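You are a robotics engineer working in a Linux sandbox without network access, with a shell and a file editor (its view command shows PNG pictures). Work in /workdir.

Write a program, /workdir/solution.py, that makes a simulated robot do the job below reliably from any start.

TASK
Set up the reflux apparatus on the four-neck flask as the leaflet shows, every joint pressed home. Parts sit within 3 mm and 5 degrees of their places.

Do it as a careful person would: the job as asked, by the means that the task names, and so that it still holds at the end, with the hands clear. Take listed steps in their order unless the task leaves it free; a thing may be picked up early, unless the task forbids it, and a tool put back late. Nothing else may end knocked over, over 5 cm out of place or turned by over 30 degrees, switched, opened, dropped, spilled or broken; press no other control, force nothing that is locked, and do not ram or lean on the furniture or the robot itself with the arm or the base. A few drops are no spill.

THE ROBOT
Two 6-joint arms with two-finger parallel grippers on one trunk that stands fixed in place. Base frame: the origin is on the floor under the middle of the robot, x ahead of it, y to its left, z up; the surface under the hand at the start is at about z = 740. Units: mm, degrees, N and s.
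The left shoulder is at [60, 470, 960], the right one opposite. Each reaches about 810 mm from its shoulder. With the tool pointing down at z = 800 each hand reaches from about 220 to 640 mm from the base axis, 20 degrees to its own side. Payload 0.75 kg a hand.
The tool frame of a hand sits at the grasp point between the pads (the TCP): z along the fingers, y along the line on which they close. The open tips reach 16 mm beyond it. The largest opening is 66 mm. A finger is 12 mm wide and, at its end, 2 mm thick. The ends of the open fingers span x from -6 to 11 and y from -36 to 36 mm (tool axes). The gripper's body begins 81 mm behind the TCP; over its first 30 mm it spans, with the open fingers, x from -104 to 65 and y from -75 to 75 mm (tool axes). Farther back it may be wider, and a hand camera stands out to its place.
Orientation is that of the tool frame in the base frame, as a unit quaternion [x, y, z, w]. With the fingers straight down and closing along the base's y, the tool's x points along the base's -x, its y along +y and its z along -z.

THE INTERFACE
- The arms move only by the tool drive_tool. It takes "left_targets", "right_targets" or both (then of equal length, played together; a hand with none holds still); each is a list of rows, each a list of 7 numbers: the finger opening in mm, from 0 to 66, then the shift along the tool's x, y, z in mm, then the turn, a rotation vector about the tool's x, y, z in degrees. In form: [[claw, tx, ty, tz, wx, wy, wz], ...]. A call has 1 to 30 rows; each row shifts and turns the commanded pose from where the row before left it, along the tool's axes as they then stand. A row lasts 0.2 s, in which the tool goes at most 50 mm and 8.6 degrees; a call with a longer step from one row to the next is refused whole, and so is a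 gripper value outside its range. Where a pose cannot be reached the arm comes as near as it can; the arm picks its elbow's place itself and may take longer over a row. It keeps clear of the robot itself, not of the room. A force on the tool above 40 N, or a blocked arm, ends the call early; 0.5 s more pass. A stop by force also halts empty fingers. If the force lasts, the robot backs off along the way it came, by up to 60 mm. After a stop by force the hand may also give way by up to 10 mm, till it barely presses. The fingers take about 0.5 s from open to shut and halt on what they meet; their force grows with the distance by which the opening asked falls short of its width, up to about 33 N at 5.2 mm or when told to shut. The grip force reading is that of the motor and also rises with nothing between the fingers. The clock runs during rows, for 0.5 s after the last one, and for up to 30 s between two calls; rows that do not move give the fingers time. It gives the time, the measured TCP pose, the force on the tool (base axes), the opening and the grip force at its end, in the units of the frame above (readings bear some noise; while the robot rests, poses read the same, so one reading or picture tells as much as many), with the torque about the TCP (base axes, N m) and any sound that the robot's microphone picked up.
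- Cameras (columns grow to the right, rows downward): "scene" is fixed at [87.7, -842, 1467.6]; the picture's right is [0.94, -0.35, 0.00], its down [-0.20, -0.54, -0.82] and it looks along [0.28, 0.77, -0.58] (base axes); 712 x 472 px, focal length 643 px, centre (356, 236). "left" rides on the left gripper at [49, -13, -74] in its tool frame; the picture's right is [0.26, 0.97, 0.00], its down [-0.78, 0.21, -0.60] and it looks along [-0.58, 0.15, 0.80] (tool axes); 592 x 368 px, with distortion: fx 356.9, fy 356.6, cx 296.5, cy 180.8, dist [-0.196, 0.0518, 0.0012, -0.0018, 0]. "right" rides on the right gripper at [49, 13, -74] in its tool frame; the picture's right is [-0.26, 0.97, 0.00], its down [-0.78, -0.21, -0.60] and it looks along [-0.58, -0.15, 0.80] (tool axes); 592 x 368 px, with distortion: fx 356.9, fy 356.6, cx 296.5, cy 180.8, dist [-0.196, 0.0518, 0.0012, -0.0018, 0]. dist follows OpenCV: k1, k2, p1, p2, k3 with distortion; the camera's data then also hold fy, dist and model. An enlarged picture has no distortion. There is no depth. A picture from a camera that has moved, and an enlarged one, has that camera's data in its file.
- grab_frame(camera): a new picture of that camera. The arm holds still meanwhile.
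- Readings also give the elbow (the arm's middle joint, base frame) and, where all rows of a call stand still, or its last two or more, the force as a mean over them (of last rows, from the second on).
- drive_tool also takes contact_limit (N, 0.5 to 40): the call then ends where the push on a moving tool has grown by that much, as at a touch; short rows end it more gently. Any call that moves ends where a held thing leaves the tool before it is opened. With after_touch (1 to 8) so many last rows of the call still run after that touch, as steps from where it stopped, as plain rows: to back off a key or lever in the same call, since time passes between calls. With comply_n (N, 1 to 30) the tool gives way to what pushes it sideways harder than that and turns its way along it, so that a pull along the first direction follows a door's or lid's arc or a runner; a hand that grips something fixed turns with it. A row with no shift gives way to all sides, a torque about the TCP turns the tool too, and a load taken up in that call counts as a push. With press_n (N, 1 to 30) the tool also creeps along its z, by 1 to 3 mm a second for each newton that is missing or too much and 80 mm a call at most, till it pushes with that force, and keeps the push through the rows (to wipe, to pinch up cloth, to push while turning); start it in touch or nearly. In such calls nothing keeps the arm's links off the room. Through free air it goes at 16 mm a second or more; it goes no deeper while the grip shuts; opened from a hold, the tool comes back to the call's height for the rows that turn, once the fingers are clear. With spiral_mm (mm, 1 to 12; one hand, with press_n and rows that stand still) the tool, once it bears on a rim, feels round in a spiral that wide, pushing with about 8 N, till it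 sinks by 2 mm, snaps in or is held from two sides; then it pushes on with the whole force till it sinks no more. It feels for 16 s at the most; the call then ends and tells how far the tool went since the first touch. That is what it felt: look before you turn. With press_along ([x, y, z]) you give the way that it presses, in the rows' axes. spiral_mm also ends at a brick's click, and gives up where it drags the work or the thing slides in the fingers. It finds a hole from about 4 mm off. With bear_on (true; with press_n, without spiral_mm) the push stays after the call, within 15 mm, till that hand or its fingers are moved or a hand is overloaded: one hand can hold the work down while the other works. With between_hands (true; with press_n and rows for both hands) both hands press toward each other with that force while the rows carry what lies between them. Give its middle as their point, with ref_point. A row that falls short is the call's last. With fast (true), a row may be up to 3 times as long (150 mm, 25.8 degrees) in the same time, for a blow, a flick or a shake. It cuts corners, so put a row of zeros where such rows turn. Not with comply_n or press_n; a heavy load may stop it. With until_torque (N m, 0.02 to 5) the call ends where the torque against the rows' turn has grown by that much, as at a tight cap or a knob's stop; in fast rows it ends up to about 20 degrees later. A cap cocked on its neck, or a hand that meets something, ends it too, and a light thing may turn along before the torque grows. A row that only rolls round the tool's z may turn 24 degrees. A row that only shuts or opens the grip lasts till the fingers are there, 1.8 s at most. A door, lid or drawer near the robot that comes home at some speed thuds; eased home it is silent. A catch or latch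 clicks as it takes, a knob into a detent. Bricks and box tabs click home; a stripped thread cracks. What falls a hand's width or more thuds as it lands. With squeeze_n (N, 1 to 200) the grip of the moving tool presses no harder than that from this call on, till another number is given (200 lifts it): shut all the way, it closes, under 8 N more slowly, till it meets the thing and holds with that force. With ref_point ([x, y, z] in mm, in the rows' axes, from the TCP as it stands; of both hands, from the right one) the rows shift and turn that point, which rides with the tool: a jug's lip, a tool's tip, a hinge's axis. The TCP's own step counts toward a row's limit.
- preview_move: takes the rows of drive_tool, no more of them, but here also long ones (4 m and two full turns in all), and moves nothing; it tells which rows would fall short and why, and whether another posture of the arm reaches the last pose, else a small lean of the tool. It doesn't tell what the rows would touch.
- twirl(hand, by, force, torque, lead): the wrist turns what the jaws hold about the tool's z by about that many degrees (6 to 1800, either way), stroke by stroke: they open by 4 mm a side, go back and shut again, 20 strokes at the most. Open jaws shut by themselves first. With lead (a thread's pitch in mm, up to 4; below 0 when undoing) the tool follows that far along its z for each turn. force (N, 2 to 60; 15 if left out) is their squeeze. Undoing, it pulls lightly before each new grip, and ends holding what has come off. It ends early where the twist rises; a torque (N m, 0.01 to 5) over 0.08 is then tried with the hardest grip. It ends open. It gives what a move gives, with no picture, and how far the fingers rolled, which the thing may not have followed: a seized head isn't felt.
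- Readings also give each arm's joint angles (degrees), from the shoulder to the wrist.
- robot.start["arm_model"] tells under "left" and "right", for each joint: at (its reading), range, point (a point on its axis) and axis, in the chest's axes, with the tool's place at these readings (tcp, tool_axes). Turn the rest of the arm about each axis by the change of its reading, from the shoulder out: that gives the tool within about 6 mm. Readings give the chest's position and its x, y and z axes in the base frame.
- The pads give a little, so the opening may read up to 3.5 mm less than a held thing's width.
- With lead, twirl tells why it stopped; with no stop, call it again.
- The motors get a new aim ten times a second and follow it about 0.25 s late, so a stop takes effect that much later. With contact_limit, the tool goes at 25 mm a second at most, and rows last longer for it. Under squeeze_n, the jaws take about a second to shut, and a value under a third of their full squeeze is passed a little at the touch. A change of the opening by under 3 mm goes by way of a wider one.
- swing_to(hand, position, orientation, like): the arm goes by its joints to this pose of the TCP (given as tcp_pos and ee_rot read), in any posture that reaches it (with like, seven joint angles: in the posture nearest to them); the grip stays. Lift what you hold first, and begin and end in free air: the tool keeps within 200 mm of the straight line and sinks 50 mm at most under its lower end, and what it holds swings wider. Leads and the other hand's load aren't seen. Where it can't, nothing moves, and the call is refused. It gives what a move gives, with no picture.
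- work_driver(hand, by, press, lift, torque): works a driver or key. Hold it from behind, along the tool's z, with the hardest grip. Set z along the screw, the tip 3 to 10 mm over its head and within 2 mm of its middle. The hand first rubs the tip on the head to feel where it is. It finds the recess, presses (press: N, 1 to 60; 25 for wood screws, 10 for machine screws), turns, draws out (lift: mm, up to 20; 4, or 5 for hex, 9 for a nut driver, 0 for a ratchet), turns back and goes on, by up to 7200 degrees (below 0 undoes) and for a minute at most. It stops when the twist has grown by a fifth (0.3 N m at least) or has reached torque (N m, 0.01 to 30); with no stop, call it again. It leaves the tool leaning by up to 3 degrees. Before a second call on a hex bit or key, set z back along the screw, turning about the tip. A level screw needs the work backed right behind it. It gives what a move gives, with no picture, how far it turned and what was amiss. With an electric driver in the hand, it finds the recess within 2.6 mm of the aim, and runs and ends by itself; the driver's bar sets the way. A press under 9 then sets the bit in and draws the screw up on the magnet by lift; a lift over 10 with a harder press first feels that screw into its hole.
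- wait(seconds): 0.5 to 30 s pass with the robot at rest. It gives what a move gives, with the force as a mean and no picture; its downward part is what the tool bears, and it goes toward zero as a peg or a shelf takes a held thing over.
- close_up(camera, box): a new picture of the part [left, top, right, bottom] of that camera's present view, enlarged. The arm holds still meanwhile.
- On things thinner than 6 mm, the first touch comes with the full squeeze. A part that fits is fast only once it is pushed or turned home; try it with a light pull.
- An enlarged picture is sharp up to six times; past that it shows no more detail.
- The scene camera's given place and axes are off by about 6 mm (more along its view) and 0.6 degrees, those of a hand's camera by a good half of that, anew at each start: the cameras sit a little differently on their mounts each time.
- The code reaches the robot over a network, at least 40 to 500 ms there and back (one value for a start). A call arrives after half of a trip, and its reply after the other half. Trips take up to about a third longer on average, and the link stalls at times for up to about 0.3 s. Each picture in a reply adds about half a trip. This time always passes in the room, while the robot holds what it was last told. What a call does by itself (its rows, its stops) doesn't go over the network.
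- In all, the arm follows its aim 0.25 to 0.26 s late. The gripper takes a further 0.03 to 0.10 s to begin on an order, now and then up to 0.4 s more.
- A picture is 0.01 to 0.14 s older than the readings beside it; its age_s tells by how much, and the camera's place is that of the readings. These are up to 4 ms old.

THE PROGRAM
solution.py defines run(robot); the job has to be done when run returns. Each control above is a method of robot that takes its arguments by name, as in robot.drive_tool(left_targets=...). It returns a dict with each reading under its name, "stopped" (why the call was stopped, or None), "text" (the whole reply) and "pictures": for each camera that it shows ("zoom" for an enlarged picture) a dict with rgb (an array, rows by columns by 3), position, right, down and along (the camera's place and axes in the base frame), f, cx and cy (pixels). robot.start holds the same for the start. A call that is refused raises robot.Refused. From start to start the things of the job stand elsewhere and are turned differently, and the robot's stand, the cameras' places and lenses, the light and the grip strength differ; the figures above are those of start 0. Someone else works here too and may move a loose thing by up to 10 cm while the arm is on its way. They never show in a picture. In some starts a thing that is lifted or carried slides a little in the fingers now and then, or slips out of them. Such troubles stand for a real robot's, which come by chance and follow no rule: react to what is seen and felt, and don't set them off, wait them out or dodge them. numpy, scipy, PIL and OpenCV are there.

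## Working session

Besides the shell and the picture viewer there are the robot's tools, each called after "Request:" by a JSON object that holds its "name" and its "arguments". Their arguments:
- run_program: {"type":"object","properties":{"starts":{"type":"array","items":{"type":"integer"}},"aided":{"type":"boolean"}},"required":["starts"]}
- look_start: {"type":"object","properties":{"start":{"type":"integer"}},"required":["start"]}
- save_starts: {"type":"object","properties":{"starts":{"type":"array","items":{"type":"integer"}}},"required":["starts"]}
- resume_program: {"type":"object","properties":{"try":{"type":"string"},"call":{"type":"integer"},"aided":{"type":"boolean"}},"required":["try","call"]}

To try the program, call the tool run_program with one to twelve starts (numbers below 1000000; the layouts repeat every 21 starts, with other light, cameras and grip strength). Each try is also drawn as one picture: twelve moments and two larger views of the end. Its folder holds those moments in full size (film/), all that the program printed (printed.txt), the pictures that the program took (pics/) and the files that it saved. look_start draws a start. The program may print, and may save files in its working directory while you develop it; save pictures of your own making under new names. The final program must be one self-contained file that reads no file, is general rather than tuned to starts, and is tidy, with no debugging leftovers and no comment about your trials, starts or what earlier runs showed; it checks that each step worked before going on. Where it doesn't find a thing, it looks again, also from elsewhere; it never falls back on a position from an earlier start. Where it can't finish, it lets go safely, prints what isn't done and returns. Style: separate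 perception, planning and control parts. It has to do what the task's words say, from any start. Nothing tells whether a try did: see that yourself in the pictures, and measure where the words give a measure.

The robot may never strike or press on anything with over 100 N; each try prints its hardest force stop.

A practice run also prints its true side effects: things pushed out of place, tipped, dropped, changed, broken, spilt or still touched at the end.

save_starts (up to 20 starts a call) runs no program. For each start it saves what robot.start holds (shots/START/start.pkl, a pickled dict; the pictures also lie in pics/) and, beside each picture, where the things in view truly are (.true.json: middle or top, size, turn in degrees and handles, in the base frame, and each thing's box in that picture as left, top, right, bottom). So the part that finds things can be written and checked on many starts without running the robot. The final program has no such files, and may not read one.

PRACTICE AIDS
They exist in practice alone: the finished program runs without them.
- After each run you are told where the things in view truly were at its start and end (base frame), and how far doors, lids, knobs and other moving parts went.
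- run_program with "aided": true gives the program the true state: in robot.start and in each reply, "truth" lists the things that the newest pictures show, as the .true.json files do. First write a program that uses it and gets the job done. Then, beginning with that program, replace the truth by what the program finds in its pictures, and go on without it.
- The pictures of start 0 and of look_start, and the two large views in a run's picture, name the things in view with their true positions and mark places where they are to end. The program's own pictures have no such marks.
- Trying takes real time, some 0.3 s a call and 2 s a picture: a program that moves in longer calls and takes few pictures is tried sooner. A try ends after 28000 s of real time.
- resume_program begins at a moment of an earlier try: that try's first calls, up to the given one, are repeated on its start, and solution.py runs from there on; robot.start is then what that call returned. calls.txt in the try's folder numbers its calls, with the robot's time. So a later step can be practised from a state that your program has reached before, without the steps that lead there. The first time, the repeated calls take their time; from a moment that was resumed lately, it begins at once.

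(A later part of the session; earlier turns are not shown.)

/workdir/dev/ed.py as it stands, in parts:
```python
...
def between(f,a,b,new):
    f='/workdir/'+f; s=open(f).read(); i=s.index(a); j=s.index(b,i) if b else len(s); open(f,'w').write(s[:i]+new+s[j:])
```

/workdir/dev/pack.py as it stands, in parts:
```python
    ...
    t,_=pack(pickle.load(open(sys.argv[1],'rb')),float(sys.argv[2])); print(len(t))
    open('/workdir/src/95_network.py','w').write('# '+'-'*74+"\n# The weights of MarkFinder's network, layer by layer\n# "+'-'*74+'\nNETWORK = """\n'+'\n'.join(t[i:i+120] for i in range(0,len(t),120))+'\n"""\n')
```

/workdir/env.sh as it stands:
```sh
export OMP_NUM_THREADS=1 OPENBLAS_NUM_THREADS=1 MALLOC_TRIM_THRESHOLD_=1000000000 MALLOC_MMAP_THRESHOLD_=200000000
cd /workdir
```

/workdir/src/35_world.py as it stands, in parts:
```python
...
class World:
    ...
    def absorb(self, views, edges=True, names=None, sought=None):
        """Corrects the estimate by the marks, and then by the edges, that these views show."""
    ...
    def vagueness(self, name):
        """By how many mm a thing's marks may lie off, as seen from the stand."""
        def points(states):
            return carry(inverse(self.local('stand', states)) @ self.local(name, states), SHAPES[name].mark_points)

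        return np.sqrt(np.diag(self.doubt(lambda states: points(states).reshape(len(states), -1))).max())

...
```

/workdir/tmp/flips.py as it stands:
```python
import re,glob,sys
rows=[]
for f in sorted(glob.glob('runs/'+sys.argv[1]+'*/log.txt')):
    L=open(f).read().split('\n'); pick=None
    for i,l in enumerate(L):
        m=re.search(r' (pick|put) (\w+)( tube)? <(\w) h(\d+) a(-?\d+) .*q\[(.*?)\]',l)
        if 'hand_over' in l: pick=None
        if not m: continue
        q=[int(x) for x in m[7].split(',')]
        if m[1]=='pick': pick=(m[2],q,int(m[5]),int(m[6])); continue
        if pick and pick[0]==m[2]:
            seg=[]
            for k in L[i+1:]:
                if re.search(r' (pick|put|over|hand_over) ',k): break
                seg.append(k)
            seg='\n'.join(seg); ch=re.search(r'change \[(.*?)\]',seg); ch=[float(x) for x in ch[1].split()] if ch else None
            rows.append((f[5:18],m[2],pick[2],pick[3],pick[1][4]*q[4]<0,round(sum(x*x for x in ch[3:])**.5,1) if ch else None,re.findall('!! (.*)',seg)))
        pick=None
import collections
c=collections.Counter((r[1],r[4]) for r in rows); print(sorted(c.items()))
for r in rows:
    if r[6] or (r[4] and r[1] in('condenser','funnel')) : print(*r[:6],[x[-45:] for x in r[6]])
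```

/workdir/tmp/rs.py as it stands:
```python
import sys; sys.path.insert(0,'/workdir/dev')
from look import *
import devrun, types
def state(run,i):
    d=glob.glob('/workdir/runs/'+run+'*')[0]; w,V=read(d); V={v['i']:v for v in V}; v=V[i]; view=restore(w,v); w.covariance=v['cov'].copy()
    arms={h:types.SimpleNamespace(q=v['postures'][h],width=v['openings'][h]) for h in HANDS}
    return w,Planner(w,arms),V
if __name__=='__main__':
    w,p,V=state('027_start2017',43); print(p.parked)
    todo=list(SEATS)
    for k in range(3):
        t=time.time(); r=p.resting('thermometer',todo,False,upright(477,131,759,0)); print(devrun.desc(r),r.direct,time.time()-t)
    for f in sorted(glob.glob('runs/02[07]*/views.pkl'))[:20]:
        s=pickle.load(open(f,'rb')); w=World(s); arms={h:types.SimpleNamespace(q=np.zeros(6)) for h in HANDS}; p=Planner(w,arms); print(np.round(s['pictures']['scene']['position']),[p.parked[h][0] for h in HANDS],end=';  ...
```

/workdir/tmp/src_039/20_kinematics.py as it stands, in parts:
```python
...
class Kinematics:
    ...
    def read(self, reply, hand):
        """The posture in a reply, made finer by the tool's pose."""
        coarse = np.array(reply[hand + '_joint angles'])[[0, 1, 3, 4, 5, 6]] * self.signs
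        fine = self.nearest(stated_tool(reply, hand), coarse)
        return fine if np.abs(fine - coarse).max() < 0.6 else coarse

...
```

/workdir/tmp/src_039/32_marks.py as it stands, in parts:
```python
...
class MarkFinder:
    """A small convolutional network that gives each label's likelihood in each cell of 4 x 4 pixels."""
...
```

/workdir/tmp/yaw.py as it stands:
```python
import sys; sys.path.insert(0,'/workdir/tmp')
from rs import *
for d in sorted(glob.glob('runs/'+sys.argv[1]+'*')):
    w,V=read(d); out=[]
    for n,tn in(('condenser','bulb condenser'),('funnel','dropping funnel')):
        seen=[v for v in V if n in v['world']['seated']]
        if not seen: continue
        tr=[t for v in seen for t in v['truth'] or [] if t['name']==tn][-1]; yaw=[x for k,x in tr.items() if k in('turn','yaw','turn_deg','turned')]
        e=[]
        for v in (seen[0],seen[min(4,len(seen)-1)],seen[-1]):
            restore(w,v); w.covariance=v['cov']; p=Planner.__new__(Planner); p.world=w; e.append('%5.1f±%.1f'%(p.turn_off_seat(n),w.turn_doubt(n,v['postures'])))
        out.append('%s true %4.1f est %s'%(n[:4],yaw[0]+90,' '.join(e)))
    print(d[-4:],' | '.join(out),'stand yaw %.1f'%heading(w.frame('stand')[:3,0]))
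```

```bash
cd /workdir && . ./env.sh && ls -d runs/041_* | wc -l && cat solution.py | head -5 && python3 tmp/yaw.py '041_' && python3 tmp/flips.py '041_' && grep -l "BUG\|Traceback" runs/04[01]_*/log.txt; for r in 2182 2186 2187; do echo == $r; grep -n -B9 -A3 '!!' runs/041_start$r/log.txt | cut -c1-250; done
```

```text
12
import os,sys
os.environ['OMP_NUM_THREADS']=os.environ['OPENBLAS_NUM_THREADS']='1'
sys.path.insert(0,'/workdir/dev')
import devrun
def run(robot): devrun.run(robot,limit=850,patience=14)
2179 cond true  3.0 est   1.5±3.0   2.6±0.6   2.4±0.3 | funn true -2.0 est  -1.0±3.0  -1.9±0.8  -2.0±0.5 stand yaw 0.2
2180 cond true  1.0 est   0.3±3.0   0.6±0.6   0.5±0.2 | funn true -1.0 est  -0.9±3.0   0.0±0.9  -0.8±0.4 stand yaw 0.2
2181 cond true  0.0 est  -1.3±3.0  -0.7±0.6  -1.0±0.2 | funn true -1.0 est  -3.2±3.0  -1.5±3.0  -1.5±0.4 stand yaw -0.4
2182 cond true  1.0 est   1.2±3.0   1.5±0.6   1.2±0.4 | funn true  1.0 est   0.1±3.0   0.2±0.8   0.2±0.3 stand yaw -0.0
2184 cond true  1.0 est  -0.2±3.0   0.5±0.6   0.4±0.3 | funn true  0.0 est   2.6±3.0   1.6±0.9   1.7±0.5 stand yaw -0.0
2185 cond true  0.0 est   0.2±3.0  -0.1±0.6   0.0±0.3 | funn true -1.0 est  -1.2±3.0  -1.1±0.9  -1.2±0.5 stand yaw 0.2
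2186 cond true  0.0 est   0.1±3.0   0.1±0.6   0.2±0.2 | funn true -1.0 est  -0.5±3.0  -0.5±1.0  -0.4±0.3 stand yaw 0.0
2187 cond true  1.0 est   1.6±3.0   1.6±0.7   1.4±0.2 | funn true  0.0 est   0.9±3.0   0.3±1.0  -0.0±0.3 stand yaw 0.2
2188 cond true  0.0 est   1.5±3.0  -1.5±3.0  -0.7±0.2 | funn true  1.0 est  -0.7±3.0   0.6±0.8   0.4±0.5 stand yaw -0.3
2189 cond true -1.0 est   0.0±3.0  -1.6±0.6  -1.4±0.3 | funn true  0.0 est  -1.5±3.0  -0.6±0.8  -0.9±0.3 stand yaw 0.3
2190 cond true  0.0 est  -0.6±3.0   0.7±0.6   0.1±0.2 | funn true -1.0 est   2.0±3.0  -0.7±0.8  -0.9±0.5 stand yaw 0.3
2191 cond true  1.0 est   0.3±3.0   0.7±0.6   0.5±0.3 | funn true  2.0 est   0.1±3.0   1.2±1.0   1.4±0.5 stand yaw 0.2
[(('adapter', False), 12), (('condenser', False), 13), (('drying', False), 13), (('funnel', False), 12), (('septum', False), 12), (('stopper', False), 15), (('thermometer', False), 13)]
041_start2182 thermometer 167 90 False 0.4 ['the thermometer caught on its way in']
041_start2186 funnel 89 -55 False 0.2 ['the funnel caught on its way in']
041_start2187 stopper 39 0 False None ['per sits otherwise in the fingers than it did']
== 2182
127- 359  678 105    width 5.6 of 7.0
128- 362  682 105    track thermometer True v94,95 1/1/0 37:0.82; 3/3/0 117:0.91; ther[1, 0, 2] gauge [ 2.  0. -0.]
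129- 362  682 105  put thermometer <l h165 a89 o33 m8.3 adap [402, 49, 789] q[-70, 35, 95, -69, -49, 70]>
130- 367  698 106     track thermometer True v96,97 1/1/0 38:0.81; 1/0/0 40:0.77; ther[1, -2, 4] gauge [ 2.  0. -0.]
131- 369  704 107     look_at [(98, 'right')]
132- 369  704 107     track thermometer True v96,97,98 1/1/0 38:0.79; 1/0/0 38:0.79; 2/2/0 80:0.94; ther[0, 0, 2] gauge [ 2.  0. -0.]
133- 372  713 108     look_at [(99, 'right')]
134- 372  713 109     track thermometer True v96,97,98,99 1/1/0 38:0.80; 1/0/0 37:0.81; 2/2/0 80:0.93; 2/1/2 52:0.92; ther[0, -1, 3] gauge [ 2.  0. -0.]
135- 372  713 109    aim sd 0.68 change [-0.2  0.3 -0.1  0.  -0.4 -0.2]
136: 392  745 109   !! the thermometer caught on its way in
137- 392  745 109  descend 150:-6.1/1.5 145:-1.0/0.6 142:2.4/1.7 140:-1.3/1.3 137:0.7/1.9 135:-1.4/0.9 133:-0.0/0.3 130:2.3/0.1 120:1.2/0.4 109:0.3/0.3 99:-0.2/1.9 88:1.5/1.2 78:1.7/0.6 67:1.6/1.2 57:1.7/0.3 46:2.0/0.4 36:1.8/0.3 25:1.9/0.9 15:9.0/1.
138- 392  745 109  put thermometer <l h165 a89 o33 m7.6 adap [402, 49, 790] q[-75, 50, 74, -82, -76, 80]>
139- 397  755 110     track thermometer True v100,101 1/1/0 38:0.81; 3/3/0 120:0.88; ther[0, -1, 2] gauge [ 2.  0. -0.]
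== 2186
69- 197  367  59     track funnel True v55 5/5/0 139:0.77; funn[0, 0, 0] gauge [ 2.  2. -0.]
70- 201  373  59    close [ 0.   7.5 92.6] [-0.1  8.2 93.2] [-0.2  7.8 92.9]
71- 201  373  59    width 30.9 of 32.0
72- 204  375  60    track funnel True v56,57 5/5/0 126:0.79; 7/7/0 236:0.84; funn[0, 0, 1] gauge [ 2.  2. -0.]
73- 204  375  60  put funnel <r h89 a-55 o58 m8.3 stan [452, -61, 861] q[67, 46, 59, 117, -78, 76]>
74- 208  387  61     track funnel True v58,59 5/5/0 124:0.85; 3/3/0 66:0.63; funn[0, 0, 2] gauge [ 2.  2. -0.]
75- 210  393  62     look_at [(60, 'left')]
76- 210  393  66     track funnel True v58,59,60 5/5/0 125:0.84; 3/3/0 65:0.65; 5/3/0 150:0.63; funn[1, 0, 0] gauge [ 2.  2. -0.]
77- 210  393  66    aim sd 0.47 change [-1.3  0.4  0.5  0.1 -0.1  0.1]
78: 212  400  66   !! the funnel caught on its way in
79- 212  400  66  descend 38:6.7/1.5 F [1. 1. 2.] [ -4. -10.  -1.]
80- 212  400  66  put funnel <r h90 a-56 o58 m5.6 stan [452, -61, 861] q[67, 46, 60, 117, -78, 76]>
81- 216  406  67     track funnel True v61,62 5/5/0 124:0.85; 4/4/0 61:0.80; funn[0, 0, 0] gauge [ 2.  2. -0.]
== 2187
31-  69  137  30  pick septum <r h41 a20 o51 m17.8 stan [455, -190, 741] q[31, 33, 100, 20, 35, -63]>
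32-  73  147  31     track septum True v27 3/3/0 70:0.89; sept[1, 0, 0] gauge [4. 1. 1.]
33-  75  150  31     track septum False v28 3/0/2 78:0.06; sept[70, -18, 0] gauge [4. 1. 1.]
34-  76  150  32     track septum False v28,29 3/0/2 78:0.06; 3/0/3 78:0.06; sept[90, -22, 10] gauge [4. 1. 1.]
35-  79  150  33    find septum v28,29,30,31,32
36-  82  158  33      look_at [(33, 'right')]
37-  85  162  35      look_at [(35, 'right')]
38-  87  167  35      look_at [(36, 'right')]
39-  88  167  36     sept[1, 0, 0] gauge [4. 1. 1.]
40:  88  167  36    !! the septum was not where it had been
41-  93  177  38   over v38,39,40 adap 0.1/0.0
42-  93  177  45   in_the_way None
43-  93  177  46  pick septum <r h37 a-55 o51 m16.7 stan [345, -164, 748] q[33, 42, 89, 24, 66, -157]>
--
110- 283  522  89    close [ 2.6 -1.5 46. ] [ 2.9 -1.7 46.1] [ 2.8 -1.2 45.8]
111- 283  522  89    width 25.0 of 25.2
112- 286  524  90    track stopper True v88,89 3/2/1 26:0.86; 0/0/0 0:0.50; stop[2, -5, 3] gauge [ 5.  1. -0.]
113- 286  524  90  put stopper <l h35 a-22 o52 m7.2 funn [454, 209, 999] q[-30, 20, 66, -5, 93, 60]>
114- 290  536  91     track stopper True v90,91 3/2/1 27:0.86; 0/0/0 0:0.50; stop[0, -4, 3] gauge [ 5.  1. -0.]
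115- 293  545  92     look_at [(92, 'right')]
116- 293  545  96     track stopper True v90,91,92 3/3/0 49:0.64; 0/0/0 0:0.50; 3/3/0 57:0.76; stop[-1, 0, 1] gauge [ 5.  1. -0.]
117- 295  551  96     look_at [(93, 'right')]
118- 295  551 101     track stopper True v90,91,92,93 3/3/0 48:0.69; 0/0/0 0:0.50; 3/3/0 56:0.76; 3/3/0 95:0.72; stop[0, 0, 1] gauge [ 5.  1. -0.]
119: 295  551 101    !! the stopper sits otherwise in the fingers than it did
120- 295  551 101  put stopper <l h38 a3 o52 m8.1 funn [454, 209, 999] q[-20, 11, 84, -29, 75, 60]>
121- 300  568 104     track stopper True v94,95 3/2/0 45:0.61; 0/0/0 10:0.56; stop[-1, -2, -1] gauge [ 5.  1. -0.]
122- 302  577 105     look_at [(96, 'right')]
```

```bash
cd /workdir && cat dev/build.py && cat src/00_head.py src/22_body.py src/60_arm.py
```

```text
"""build.py final -> single file;  build.py dev LIMIT PATIENCE -> stub"""
import glob,sys
if sys.argv[1]=='final':
    s='\n\n'.join(open(f).read() for f in sorted(glob.glob('/workdir/src/*.py'))); open('/workdir/solution.py','w').write(s); print(len(s),s.count('\n'))
else:
    open('/workdir/solution.py','w').write("import os,sys\nos.environ['OMP_NUM_THREADS']=os.environ['OPENBLAS_NUM_THREADS']='1'\nsys.path.insert(0,'/workdir/dev')\nimport devrun\ndef run(robot): devrun.run(robot,limit=%s,patience=%s)\n"%tuple(sys.argv[2:4]))
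"""Sets up the reflux apparatus on the four-neck flask as the leaflet shows."""
import base64
import copy
import io
import itertools
import lzma
import re
from dataclasses import astuple, dataclass, replace
from functools import cache, cached_property

import cv2
import numpy as np
from scipy.linalg import block_diag
from scipy.spatial.transform import Rotation
PLATFORM = Solids(pose(place=(-130, 0, TABLE)), (300, 700, 98, 0, 0))
TABLETOP = Solids(pose(place=(500, 0, TABLE - 300)), (1500, 1500, 300, 0, 0))
PADS = np.array([3.0, 0, 8])    # the middle of the pads, in the tool's frame
# A finger from its tip back, as rows of balls: z, their x, how far they lie out from the pad, radius.
FINGER = [(14.5, (-1.2, 3.5, 8.2), 1.2, 2), (9, (-1.7, 3, 7.7), 2, 2.8), (3, (-2.2, 7.2), 3, 3.8),
          (-5, (-4, 8), 4.5, 5), (-16, (-6.5, 8), 7, 7), (-29, (-9.5, 9.5), 10, 9), (-46, (-15, 0, 15), 13, 11),
          (-60, (-11, 11), 14, 11)]


def hand_balls(hand, opening):
    """Balls that cover a gripper, in its tool frame: centre, radius, extra margin."""
    balls = [(x, side * out, z, radius, min(3, max(0, -z / 15)))
             for z, xs, out, radius in FINGER for side in (1, -1) for x in xs]
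    balls += [(x, y, -83, 18, 6) for x in (-7, 7) for y in np.linspace(-62, 62, 6)]
    balls += [(32, 0, -85, 14, 5), (52, 13 if hand == 'right' else -13, -82, 17, 5), (-48, 0, -115, 20, 6),
              (-75, 0, -111, 29, 7), (-98, 0, -111, 29, 7)]
    balls = np.array(balls + [(-5, 0, z, 35, 7) for z in (-118, -145, -172)], float)
    return balls + np.multiply.outer(opening, np.outer(np.sign(balls[:, 1]) * (balls[:, 2] > -70), (0, 0.5, 0, 0, 0)))


def hand_gaps(hand, tools, openings, solids, far):
    """From each ball of a gripper to the solids, margins taken off; tools has one more axis than openings."""
    balls = hand_balls(hand, openings)[..., None, :, :]
    return solids.distance(carry(tools, balls[..., :3]), balls[..., 3] + balls[..., 4], far)


def finger_solids(hand, opening):
    """The fingers as they hide things from a camera."""
    balls = hand_balls(hand, opening)
    balls = balls[balls[:, 2] > -70]
    return Solids.balls(balls[:, :3], balls[:, 3] + 1.5)


def gripper_solids(hand, opening):
    """A whole gripper as it hides things from another camera."""
    centres = [(0, 0, -84), (-72, 0, -111), (45, 0, -84), (-5, 0, -150)]
    sizes = [(24, 78, 20, 0, 0), (55, 38, 28, 0, 0), (25, 32, 20, 0, 0), (42, -1, 60, 0, 0)]
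    return finger_solids(hand, opening) + Solids(pose(place=centres), sizes)


def link_balls(kinematics, q):
    """The tool's pose, and balls that cover the forearm and the upper arm: centres and radius."""
    elbow, wrist, tool = kinematics.chain(q)
    knee, share = kinematics.knee(q), np.linspace(0, 1, 8)[:, None]
    fore = wrist[..., None, :] + share * (elbow - wrist)[..., None, :]
    upper = knee[..., None, :] + (1.1 * share - 0.06) * (kinematics.shoulder - knee)[..., None, :]
    return tool, np.concatenate([fore, upper], -2), 40.0


def link_solids(kinematics, q, margin=0.0):
    """An arm up to its wrist, with the column that it stands on."""
    _, links, radius = link_balls(kinematics, q)
    column = Solids(pose(place=kinematics.shoulder - 90 * UP), (70 + margin, -1, 135, 0, 0))
    return column + Solids.balls(links, np.full(len(links), radius + margin))


def arm_solids(kinematics, hand, q, opening, margin=1.0):
    """An arm as it stands in the way of something else."""
    balls = hand_balls(hand, opening)
    return link_solids(kinematics, q, 12 * margin) + Solids.balls(
        carry(kinematics.forward(q), balls[:, :3]), balls[:, 3] + margin * balls[:, 4])
# --------------------------------------------------------------------------
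# Control
# --------------------------------------------------------------------------
class Setback(Exception):
    """A step did not come out as it was meant to."""


class Astray(Setback):
    """An arm did not get where it was sent, though nothing stopped it."""


class Body:
    """The robot with both its arms, and what it has heard."""

    def __init__(self, robot):
        self.robot = robot
        self.snapped = False    # whether the joint that is being made has snapped home
        self.popped = False     # whether a joint that was made before has come apart
        self.arms = {hand: Arm(self, hand) for hand in HANDS}

    def call(self, control, **arguments):
        try:
            reply = getattr(self.robot, control)(**arguments)
        except self.robot.Refused as refusal:
            raise Setback(f'{control} was refused: {refusal}') from refusal
        for hand, arm in self.arms.items():
            if hand + '_tcp_pos' in reply:
                arm.read(reply)
        for heard in re.findall('^heard:(.*)', reply.get('text', ''), re.MULTILINE):
            for sound in re.findall('snap|pop', heard):
                self.popped |= sound == 'pop' and not self.snapped
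                self.snapped = sound == 'snap'
        return reply


class Arm:
    """Drives one arm by its joints, making up for their sag and their friction."""

    SAG = np.array([0, 0.16, 0.15, 0.5, 0.35, 0.5])             # degrees for each N m of weight
    FRICTION = np.array([0.33, 0.25, 0.47, 0.12, 0.04, 0.12])   # degrees
    LOADED_FRICTION = np.array([0, 0.055, 0, 0, 0, 0])          # degrees for each N m
    WIDEST = 66.0

    def __init__(self, body, hand):
        self.body, self.hand = body, hand
        self.kinematics = Kinematics(body.robot.start, hand)
        self.side = np.zeros(6)         # the way that each joint moved last
        self.drift = np.zeros(6)        # by how much the reckoned command has been corrected in all
        self.claw = self.WIDEST
        self.read(body.robot.start)
        self.aim = self.q + self._lead(self.q)

    def read(self, reply):
        self.q, self.width = self.kinematics.read(reply, self.hand), reply[self.hand + '_grip_width']

    @property
    def empty(self):
        """Whether the fingers have closed on nothing."""
        return self.width < 2

    def _lead(self, q):
        """How far the command has to lie ahead of joints that move the way they last did."""
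        loads = self.kinematics.loads(q)
        return -self.SAG * loads + (self.FRICTION + self.LOADED_FRICTION * np.abs(loads)) * self.side

    def _rows(self, aims):
        """Rows from the present command through the aims, rounded as the robot rounds them."""
        rows, last, commanded = [], self.aim, self.kinematics.forward(self.aim)
        for aim in aims:
            step = gap(self.kinematics.forward(last), self.kinematics.forward(aim))
            count = int(max(norm(step[:3]) / 47, norm(step[3:]) / 8.2)) + 1
            for share in np.arange(1, count + 1) / count:
                move = inverse(commanded) @ self.kinematics.forward(last + share * (aim - last))
                shift, turn = move[:3, 3].round(1), turn_of(move[:3, :3]).round(2)
                commanded = commanded @ pose(rotation(turn), shift)
                rows.append([float(value) for value in (self.claw, *shift, *turn)])
            last = aim
        return rows

    def _send(self, aims):
        rows = self._rows(aims)
        for first in range(0, len(rows), 30):
            reply = self.body.call('drive_tool', **{self.hand + '_targets': rows[first:first + 30]})
            if reply['stopped']:
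                self.aim, self.side = self.q.copy(), np.zeros(6)
                raise Setback(f"the {self.hand} arm was stopped: {reply['stopped']}")
        self.aim = aims[-1]

    def _correct(self, change):
        self.aim, self.drift = self.aim + change, self.drift + change

    def follow(self, path, free=True):
        """Goes by way of these postures. In free air, what is missed corrects the reckoned command."""
        if not (self.kinematics.admitting(self.q, 2).room(np.array(path)) > 0.5).all():
            raise Setback(f'the {self.hand} arm cannot reach there')
        aims, travel = [], np.abs(path[-1] - self.q).max()
        for q, step in zip(path, np.diff(np.r_[[self.q], path], axis=0)):
            self.side = np.where(np.abs(step) > 0.004, np.sign(step), 0)
            aims.append(q + self._lead(q))
        self._send(aims)
        miss = self.q - path[-1]
        if free:
            self._correct(miss * min(1.0, 0.5 + travel / 10))
        if np.abs(miss).max() > 6:
            raise Astray(f'the {self.hand} arm did not get where it was sent')

    def travel(self, corners, speed=1.0):
        """Goes along straight lines between postures, easing into and out of each call."""
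        fine = [self.q]
        for a, b in zip([self.q, *corners], corners):
            count = int(np.abs(b - a).max()) + 1
            fine += list(a + (b - a) * np.arange(1, count + 1)[:, None] / count)
        fine = np.array(fine)
        steps = gap(self.kinematics.forward(fine[:-1]), self.kinematics.forward(fine[1:]))
        swings = np.abs(np.diff(fine, axis=0)).max(1)
        times = np.maximum.reduce([norm(steps[:, :3]) / 36, norm(steps[:, 3:]) / 7, swings / 8])
        clock = np.r_[0, np.cumsum(times / speed + 1e-6)]
        halts = clock[np.abs(fine[:, 4]) > Space.SINGULAR + 6]
        legs = np.linspace(0, clock[-1], int(clock[-1] / 20) + 2)
        legs[1:-1] = [halts[np.abs(halts - moment).argmin()] if len(halts) else moment for moment in legs[1:-1]]
        for begin, end in itertools.pairwise(np.unique(legs)):
            count = int(end - begin) + 4
            pace = np.minimum(np.minimum(np.arange(count) + 1, count - np.arange(count)) / 4, 1)
            moments = begin + (end - begin) * np.cumsum(pace) / pace.sum()
            self.follow(np.stack([np.interp(moments, clock, angles) for angles in fine.T], 1))

    def line(self, kinematics, tool, pace=12.0, free=True):
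        """Goes straight to a pose of the tool, as the given kinematics has it, at some mm a row."""
        here = kinematics.forward(self.q)
        step, path = gap(here, tool), [self.q]
        count = int(max(norm(step[:3]) / pace, norm(step[3:]) / 4)) + 2
        for share in np.arange(1, count + 1) / count:
            path.append(kinematics.nearest(nudged(here, step * share ** 2 * (3 - 2 * share)), path[-1]))
        self.follow(path[1:], free)

    def edge(self, kinematics, tool, point, free=True):
        """A small move that brings a point of the tool to its place, without reversing a stiff joint for a trifle."""
        def apart(start, end):
            return np.concatenate([carry(end, point) - carry(start, point), gap(start, end)[..., 3:]], -1)

        here = kinematics.forward(self.q)
        slopes, wanted = 100 * apart(here, kinematics.forward(self.q + 0.01 * np.eye(6))).T, apart(here, tool)
        used = np.ones(6, bool)
        for _ in range(4):
            step = np.zeros(6)
            step[used] = np.linalg.lstsq(slopes[:, used], wanted, rcond=0.003)[0]
            used[:3] &= (np.abs(step) > np.where(step * self.side > 0, 0.05, 0.15))[:3]
        self.follow([self.q + share * step for share in (0.6, 1)], free)

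    def settle(self, kinematics, tool, point):
        """Edges on until a point of the tool rests at its place, but does not push on where it is held up."""
        misses, drifts = [], []
        for attempt in range(14):
            miss = carry(kinematics.forward(self.q), point) - carry(tool, point)
            if norm(miss) < 0.9 + 0.1 * attempt:
                return
            if attempt > 2 and norm(miss) > 1.8 and np.ptp(np.r_[misses[-3:], [miss]] @ unit(miss)) < 0.9:
                self._correct(drifts[-3] - self.drift)
                self.relax()
                break
            misses.append(miss)
            drifts.append(self.drift)
            self.edge(kinematics, tool, point)
        if norm(miss) > 5:
            raise Setback(f'the {self.hand} hand was held up {norm(miss):.0f} mm short')

    def relax(self):
        """Takes off the push on whatever the tool touches."""
        self.side = np.zeros(6)
        self._send([self.q + self._lead(self.q)])

    def grip(self, opening):
        self.claw = float(np.clip(opening, 0, self.WIDEST))
        self._send([self.aim] * 3)
```

```bash
cd /workdir && cat src/15_shapes.py src/37_search.py
```

```text
# --------------------------------------------------------------------------
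# The things of the job: their sizes, and what the leaflet asks
# --------------------------------------------------------------------------
class Shape:
    """A rigid thing's solids, its visible edges and the marks by which it is recognised."""

    SPACING = 2.5

    def __init__(self, name):
        self.name = name
        self.solids = Solids()
        self.creases = np.zeros((0, 6))     # point, direction
        self.flanks = np.zeros((0, 9))      # point on the axis, axis, radius, taper, side
        self.balls = np.zeros((0, 4))       # centre, radius
        self.marks, self.sockets, self.grips = [], {}, []
        self.length, self.depth, self.middle, self.foot = 0.0, 0.0, 0.0, ''

    def _steps(self, length):
        count = int(np.clip(length / self.SPACING, 3, 40))
        return (np.arange(count) + 0.5) / count

    def ring(self, z, radius, frame=pose()):
        turns = about(2, 360 * self._steps(6 * radius))
        points = carry(frame, radius * turns[..., 0] + z * UP)
        self.creases = np.r_[self.creases, np.c_[points, turns[..., 1] @ frame[:3, :3].T]]
        return self

    def line(self, start, end):
        points = start + (end - start) * (0.05 + 0.9 * self._steps(norm(end - start))[:, None])
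        self.creases = np.r_[self.creases, np.c_[points, np.broadcast_to(unit(end - start), points.shape)]]
        return self

    def tube(self, low, high, radius, top_radius=None, rims='', flanks=True, frame=pose()):
        """A cylinder or cone along the frame's z; rims names its sharp ends, 'l'ow or 'h'igh."""
        top_radius = top_radius or radius
        taper, mean = (top_radius - radius) / (high - low), (radius + top_radius) / 2
        self.solids += Solids(lifted(frame, (low + high) / 2), (mean, -1, (high - low) / 2, taper, 0))
        inset = min(0.5 * mean, (high - low) / 2)
        for z in np.linspace(low + inset, high - inset, int((high - low) / max(mean, 6)) + 1):
            self.balls = np.r_[self.balls, [[*carry(frame, z * UP), radius + taper * (z - low)]]]
        for rise, side in itertools.product((high - low) * self._steps(high - low), (1, -1) * flanks):
            flank = [*carry(frame, (low + rise) * UP), *frame[:3, 2], radius + taper * rise, taper, side]
            self.flanks = np.r_[self.flanks, [flank]]
        for end in rims:
            self.ring(*((low, radius) if end == 'l' else (high, top_radius)), frame)
        return self

    def block(self, low, high, edges='all', frame=pose()):
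        """A box; edges is 'all', 'top' or 'none'."""
        low, high = np.array(low, float), np.array(high, float)
        self.solids += Solids(frame @ pose(place=(low + high) / 2), (*(high - low) / 2, 0, 0))
        corners = np.array(list(itertools.product(*zip(low, high))))
        self.balls = np.r_[self.balls, np.c_[carry(frame, corners), np.ones(8)]]
        for a, b in itertools.combinations(corners, 2):
            if (a != b).sum() == 1 and (edges == 'all' or edges == 'top' and a[2] == b[2] == high[2]):
                self.line(carry(frame, a), carry(frame, b))
        return self

    def mark(self, label, *points):
        """Marks at the given points, or at the given heights on the axis."""
        for point in points:
            self.marks.append((f'{self.name} {label}', np.array(point if np.ndim(point) else point * UP, float)))
        return self

    @cached_property
    def mark_points(self):
        return np.array([point for _, point in self.marks])

    @cached_property
    def mark_labels(self):
        return np.array([LABELS.index(label) for label, _ in self.marks])

    def socket(self, name, mouth, large=False):
        """A ground socket whose mouth is the frame's origin, opening along its z."""
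        self.sockets[name] = mouth
        length, low, high, rim = (18, 16.3, 17.8, 18.2) if large else (22, 10.9, 11.9, 13)
        self.tube(-length, -2.5, low, high, frame=mouth)
        return self.tube(-2.5, 0, rim, rims='lh', flanks=False, frame=mouth)

    def outline(self, eye):
        """Points on the edges that an eye at this place would see, and the edges' directions."""
        centre, axis = self.flanks[:, :3], self.flanks[:, 3:6]
        radius, taper, side = self.flanks[:, 6:].T[..., None]
        height = ((eye - centre) * axis).sum(1, keepdims=True)
        across = eye - centre - height * axis
        cosine = (radius + taper * height) / np.maximum(norm(across), 1e-6)[:, None]
        seen = np.abs(cosine[:, 0]) < 0.9
        out = unit(across) * cosine + side * np.cross(axis, unit(across)) * np.sqrt(np.abs(1 - cosine ** 2))
        return (np.r_[self.creases[:, :3], (centre + radius * out)[seen]],
                np.r_[self.creases[:, 3:], unit(axis + taper * out)[seen]])


def part(name, length, depth, middle, grips, foot='small cone'):
    """A part: the origin is its tip and z its axis. A grip is a stretch: low, high, radius."""
    shape = Shape(name)
    shape.length, shape.depth, shape.middle, shape.grips, shape.foot = length, depth, middle, grips, foot
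    return shape.mark('tip', 0).mark('top', length)


def build_parts():
    sideways = pose(about(0, -90))
    cone = (0, 26, 8.7)
    septum = part('septum', 42, 26, 25, [(28, 42, 12.6), cone]).mark('neck', 27)
    septum.tube(0, 28, 7.8, 9.7, 'l').tube(28, 41, 12.6, rims='lh')

    stopper = part('stopper', 44, 26, 26, [(29, 44, 12.6), cone]).mark('neck', 27)
    stopper.tube(0, 26.5, 7.8, 9.6, 'lh').tube(26.5, 28.7, 11.1, rims='l', flanks=False)
    stopper.tube(28.7, 43.5, 12.9, rims='lh')

    adapter = part('adapter', 58, 26, 32, [(41, 58, 12), cone]).mark('neck', 27)
    adapter.tube(0, 26.5, 7.8, 9.6, 'l').tube(26.5, 40.8, 11.1, rims='l').tube(40.8, 58, 12, rims='lh')
    adapter.ring(58, 5.7).sockets['top'] = pose(place=58 * UP)

    drier = part('drying tube', 86, 26, 50, [(44, 77, 13.5), cone]).mark('neck', 27).mark('beads', 60)
    drier.tube(0, 26.5, 7.8, 9.6, 'lh').tube(26.5, 39, 6.5, flanks=False).tube(39, 44.4, 7.5, 13, flanks=False)
    drier.tube(44.4, 80, 13.4).ring(78.2, 13.4).tube(80, 86.3, 13, 9.4, 'h', flanks=False)

    funnel = part('funnel', 181, 26, 95, [(84, 145, 16), (159, 178, 11.4), cone]).mark('neck', 27)
    funnel.mark('cock', 48.2).mark('handle', (0, 20, 48.2)).mark('foot', 82).mark('shoulder', 145)
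    funnel.tube(0, 26.5, 7.8, 9.6, 'lh').tube(26.5, 58, 5, flanks=False).tube(58, 82, 5, 16).tube(82, 145, 16)
    funnel.tube(145, 159, 16, 10, flanks=False).socket('top', pose(place=181 * UP))
    funnel.tube(-13.9, 13.9, 6.3, rims='lh', frame=shifted(sideways, 48.2 * UP))
    funnel.block((-11.5, 17, 45.7), (11.5, 22.5, 50.7))

    condenser = part('condenser', 189, 32, 95, [(54, 152, 17), (167, 186, 11.4), (0, 32, 13.6)], 'large cone')
    condenser.mark('neck', 33).mark('foot', 66.8).mark('shoulder', 142.6)
    condenser.mark('barb', (0, 33, 66.8), (0, 33, 142.6))
    condenser.tube(0, 32.2, 12.5, 14.7, 'lh').tube(32.2, 52, 14, flanks=False).tube(52, 152, 16.9, rims='h')
    condenser.tube(152, 167, 16, 10, flanks=False).socket('top', pose(place=189 * UP))
    for height in (66.8, 142.6):
        condenser.tube(18, 36.8, 3.5, rims='h', frame=shifted(sideways, height * UP))

    thermometer = part('thermometer', 207, 138, 110, [(153, 206, 3.5), (60, 137, 3.5)], 'bulb')
    thermometer.mark('stem', 80).mark('collar', 145).tube(0, 8, 3.5, flanks=False).tube(8, 138, 3.5)
    thermometer.tube(138, 152, 6.3, rims='lh').tube(152, 206.4, 3.5, rims='h')
    return {shape.name: shape for shape in (adapter, septum, condenser, funnel, drier, stopper, thermometer)}


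def build_stand():
    """The flask on its stand: the origin lies on the table under the flask, x points to the rod."""
    stand, rod = Shape('stand'), pose(place=(85.1, 0, 0))
    stand.block((-61.4, -69.6, 0), (108.7, 69.6, 12), 'top').tube(12, 55.5, 53, rims='h')
    stand.solids += Solids.balls([(0, 0, 65), (85.1, -22, 129)], [41.6, 11])
    stand.tube(12, 235.4, 5.9, rims='h', frame=rod).block((-12.2, -12.2, 117.1), (12.2, 12.2, 140.5), frame=rod)
    stand.tube(20, 73, 4.5, frame=pose(about(1, 90), 128.8 * UP)).tube(124.2, 133.5, 19.4, rims='lh')
    stand.tube(100, 141, 16, flanks=False).socket('centre', pose(place=159 * UP), large=True)
    for name, bearing in (('left', 90), ('front', 180), ('right', 270)):
        mouth = pose(about(2, bearing)) @ pose(about(1, 27), (49.3, 0, 144.9)) @ pose(about(2, -bearing))
        stand.socket(name, mouth).tube(-50, -22, 10, flanks=False, frame=mouth).mark('side', mouth[:3, 3])
    stand.mark('mouth', 159).mark('clamp', 129).mark('liquid', 65).mark('rod', (85.1, 0, 235.4))
    return stand.mark('boss', (85.1, 0, 129)).mark('corner', *itertools.product((-61.4, 108.7), (-69.6, 69.6), [12]))


def build_furniture():
    def cup(shape, label, y, top, radius, rim):
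        place = pose(place=(0, y, 0))
        shape.tube(16, top - 2, radius, frame=place).tube(top - 2, top, rim, rims='h', flanks=False, frame=place)
        shape.ring(top, radius - 1.8, place).mark(label, (0, y, top)).sockets[y] = lifted(place, top)

    holder, rack = Shape('holder'), Shape('rack')
    for shape in (holder, rack):
        shape.block((-45, -115, 0), (45, 115, 16), 'top')
    for y in (-84, -28, 28, 84):
        cup(rack, 'outer cup' if abs(y) > 50 else 'inner cup', y, 39, 11.2, 13.1)
    cup(holder, 'small cup', -75, 39, 11.2, 13.1)
    cup(holder, 'large cup', 75, 44.7, 16.2, 18.1)
    holder.tube(16, 85, 7.3, rims='h').mark('tube', 85).sockets['tube'] = pose(place=85 * UP)

    leaflet, sheet = Shape('leaflet'), pose(about(1, -60), (-97, 0, 4.9))
    leaflet.block((0, -210.7, -5), (294, 210.7, 0), 'top', sheet)
    leaflet.block((-95, -210, 0), (97, 210, 4), 'none').block((56, -210, 0), (97, 210, 255), 'none')
    for label, y in (('left', 210), ('right', -210)):
        leaflet.mark(label + ' foot', (-96, y, 0)).mark(label + ' head', carry(sheet, (294, y, 0)))
    return {shape.name: shape for shape in (build_stand(), holder, rack, leaflet)}


PARTS, FURNITURE = build_parts(), build_furniture()
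SHAPES = {**PARTS, **FURNITURE}
LABELS = sorted({label for shape in SHAPES.values() for label, _ in shape.marks}) + ['clutter', 'tray']
# Where the floors of the cups lie that take each kind of foot.
CUPS = {'small cone': [('holder', (0, -75, 16)), *(('rack', (0, y, 16)) for y in (-84, -28, 28, 84))],
        'large cone': [('holder', (0, 75, 16))], 'bulb': [('holder', (0, 0, 16))]}

# The leaflet's steps: each part with the thing and the socket that take it.
STEPS = [{'adapter': ('stand', 'right'), 'septum': ('stand', 'front')},
         {'condenser': ('stand', 'centre'), 'funnel': ('stand', 'left')},
         {'drying tube': ('condenser', 'top'), 'stopper': ('funnel', 'top'), 'thermometer': ('adapter', 'top')}]
SEATS = {name: seat for step in STEPS for name, seat in step.items()}
# Turns in the socket that point the hose barbs to the rod and the stopcock to the front.
FACINGS = {'condenser': -90.0, 'funnel': 90.0}
class Search:
    """Finds things anew from the marks in some views."""

    def __init__(self, world, views):
        self.world, self.views = world, views
        self.eyes = [world.eye(view.picture.camera, view.postures) for view in views]

    def _sights(self, label):
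        """The eyes, directions and scores of all sights of a label."""
        rows = [np.zeros((0, 7))]
        for view, eye in zip(self.views, self.eyes):
            directions, scores = view.marks.sights(label, eye)
            rows.append(np.c_[np.tile(eye[:3, 3], (len(scores), 1)), directions, scores])
        rows = np.concatenate(rows)
        rows = rows[np.argsort(-rows[:, 6])[:80]]
        return rows[:, :3], rows[:, 3:6], rows[:, 6]

    @staticmethod
    def _distinct(points, scores, apart, most):
        kept = []
        for i in np.argsort(-scores):
            x, y, z = points[i]
            if 150 < x < 800 and abs(y) < 900 and TABLE - 25 < z < 1400 and len(kept) < most:
                kept += [i] * all(norm(points[i] - points[j]) > apart for j in kept)
        return points[kept]

    def at_height(self, label, height, most=8):
        """Where sights of a label come down to a height."""
        eyes, directions, scores = self._sights(label)
        ways = (height - eyes[:, 2]) / np.minimum(directions[:, 2], -1e-3)
        return self._distinct(eyes + ways[:, None] * directions, scores * (ways > 0), 6, most)

    def crossings(self, label, slack, apart=6, most=5):
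        """Where sights of a label from different eyes meet."""
        eyes, directions, scores = self._sights(label)
        a, b = np.triu_indices(len(eyes), 1)
        normals, between = np.cross(directions[a], directions[b]), eyes[b] - eyes[a]
        sines = np.maximum(norm(normals), 1e-6)
        ways = (np.cross(between, directions[b]) * normals).sum(1) / sines ** 2
        misses = (between * normals).sum(1) / sines
        points = eyes[a] + ways[:, None] * directions[a] + unit(normals) * misses[:, None] / 2
        good = (sines > 0.12) & (ways > 50) & (np.abs(misses) < 2 * slack + 2)
        points = points[good]
        passes = norm(np.cross(points[:, None] - eyes, directions)) / (slack + 1)
        return self._distinct(points, (scores / (1 + passes ** 2)).sum(1) + sines[good], apart, most)

    def _standing_frames(self, shape):
        places = [self.at_height(label, TABLE + point[2]) for label, point in zip(shape.mark_labels, shape.mark_points)]
        for (here, a), (there, b) in itertools.combinations(zip(places, shape.mark_points), 2):
            length = norm((b - a)[:2])
            for first, second in itertools.product(here, there):
                if length > 45 and abs(norm((second - first)[:2]) - length) < 6 + 0.1 * length:
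                    turn = about(2, heading(second - first) - heading(b - a))
                    yield pose(turn, (first + second - turn @ (a + b)) / 2)
        for here, a in zip(places, shape.mark_points) if shape.name == 'leaflet' else ():
            yield from pose(place=here - a)

    def _free_frames(self, shape, slack):
        central = [(self.crossings(label, slack), point[2]) for label, point in
                   zip(shape.mark_labels, shape.mark_points) if not point[:2].any()]
        rolls = np.arange(0, 360, 15) if shape.name in FACINGS else [0]
        for (here, a), (there, b) in itertools.combinations(central, 2):
            for first, second in itertools.product(here, there):
                if abs(norm(second - first) - abs(b - a)) < 3 + 2 * slack:
                    frame = frame_along((first + second) / 2, (second - first) * np.sign(b - a))
                    yield from lifted(frame, -(a + b) / 2) @ pose(about(2, rolls))

    def candidates(self, name, slack, least=2.0):
        """Distinct frames that a thing's marks support, the best first."""
        shape = SHAPES[name]
        frames = self._free_frames(shape, slack) if name in PARTS else self._standing_frames(shape)
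        frames = np.reshape(list(frames), (-1, 4, 4))
        if name != 'stand':
            aside = np.abs(frames[:, 1, 3] - self.world.frame('stand')[1, 3])
            frames = frames[(aside < 210) & (frames[:, 0, 0] > 0.98) if name == 'leaflet' else aside < 520]
        support = np.zeros(len(frames))
        for first, (view, eye) in itertools.product(range(0, len(frames), 100), zip(self.views, self.eyes)):
            merits = view.marks.of(shape).merits(shape, inverse(eye) @ frames[first:first + 100], slack)
            support[first:first + 100] += merits.max(2, initial=0).sum(1)
        ends, kept = carry(frames, shape.mark_points[:2]), []
        for i in np.argsort(-support):
            if support[i] > least and len(kept) < 3:
                kept += [i] * all(norm(ends[i] - ends[j]).max() > 12 for j in kept)
        return frames[kept]

    def hints(self, name):
        """Places at which single sights suggest a thing."""
        places = [self.at_height(label, TABLE + 0.7 * point[2] + 5, 2)
                  for label, point in zip(SHAPES[name].mark_labels, SHAPES[name].mark_points)]
        places = np.concatenate(places)
        return self._distinct(places, (norm(places[:, None] - places) < 80).sum(1), 100, 3)

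    def clutter(self, postures):
        """Solids for the things nearby that are not of the job."""
        known, solids = self.world.solids(postures), Solids()
        tray = [(place, 88, 15) for place in self.at_height(LABELS.index('tray'), TABLE + 14)]
        others = [(place, 42, max(place[2] - TABLE, 15))
                  for place in self.crossings(LABELS.index('clutter'), 5, 25, 14)]
        for place, radius, height in tray + others:
            if height < 100 and known.distance(place, far=80) > 55:
                solids += Solids(upright(*place[:2], TABLE + height, 0), (radius, -1, height, 0, 0))
        return solids
```

```bash
cd /workdir && . ./env.sh && python3 dev/build.py final && python3 - <<'E'
import ast,re,collections
s=open('/workdir/solution.py').read(); code=s[:s.index('NETWORK = """')]
t=ast.parse(s)
print('code lines',code.count('\n'),'long lines',[i for i,l in enumerate(s.split('\n'),1) if len(l)>120])
print('suspicious words:',[(m.group(0),code.count('\n',0,m.start())+1) for m in re.finditer(r'(?i)\btruth\b|\baided\b|\bopen\(|pickle|debug|TODO:|\bseed\b|earlier run|\btrials?\b|start \d|imwrite|imread|/workdir|sleep',code)])
words=collections.Counter(re.findall(r'[A-Za-z_]\w*',s[:s.index('NETWORK = """')+8]))
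defs=[n.name for n in ast.walk(t) if isinstance(n,(ast.FunctionDef,ast.ClassDef))]
consts=[x.id for n in ast.walk(t) if isinstance(n,ast.Assign) for g in n.targets for x in ast.walk(g) if isinstance(x,ast.Name) and x.id.isupper()]
imports=[a.asname or a.name for n in t.body if isinstance(n,(ast.Import,ast.ImportFrom)) for a in n.names]
print('unused:',[d for d in defs+consts+imports if words[d]<2 and not d.startswith('__')])
print([l for l in code.split('\n') if l.startswith('# ') and '---' not in l])
print([l.strip() for l in code.split('\n') if 'print(' in l])
E
```

```text
536341 6002
code lines 2751 long lines []
suspicious words: [('trial', 1061), ('trial', 1062), ('trial', 1063), ('trial', 1063), ('todo:', 2627), ('todo:', 2652)]
unused: []
['# Geometry', '# The things of the job: their sizes, and what the leaflet asks', '# Where the floors of the cups lie that take each kind of foot.', "# The leaflet's steps: each part with the thing and the socket that take it.", '# Turns in the socket that point the hose barbs to the rod and the stopcock to the front.', '# A finger from its tip back, as rows of balls: z, their x, how far they lie out from the pad, radius.', '# Perception: pictures', '# Perception: marks', '# Perception: where everything is', '# Planning: paths, grasps, viewpoints and places', '# Control', "# The weights of MarkFinder's network, layer by layer"]
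["print(f'The {name} {reason}.')", "print(f'The {due} is home.')", "print(f'Going over it again: {setback}.')", 'print(f"Not done: {\', \'.join(faults)}." if faults else \'The apparatus is set up.\')']
```

```bash
cd /workdir && . ./env.sh && python3 - <<'E'
import sys; sys.path.insert(0,'/workdir/dev')
from ed import *
between('src/35_world.py','        trial, slot = copy.copy(self), self.slots[name]','    def vagueness(','''        scratch, slot = copy.copy(self), self.slots[name]
        scratch.absorb(views, names=[name], sought=name)
        block = np.ix_(slot, slot)
        self.mean[slot], self.covariance[block] = scratch.mean[slot], scratch.covariance[block]

''')
E
sed -n '/    def fit(/,/    def vagueness/p' src/35_world.py; python3 dev/build.py final && cp solution.py tmp/solution_042.py && mkdir -p /tmp/alone && cp solution.py /tmp/alone/ && cd /tmp/alone && python3 -c "import solution; print(len(solution.MarkFinder().layers), callable(solution.run))"; ls -d /workdir/runs/*_start{2183,219[2-9],220[0-2]} 2>/dev/null
```

```text
    def fit(self, name, views):
        """Corrects one thing alone, by views from which all else has been learnt before."""
        scratch, slot = copy.copy(self), self.slots[name]
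        scratch.absorb(views, names=[name], sought=name)
        block = np.ix_(slot, slot)
        self.mean[slot], self.covariance[block] = scratch.mean[slot], scratch.covariance[block]

    def vagueness(self, name):
536358 6003
19 True
```

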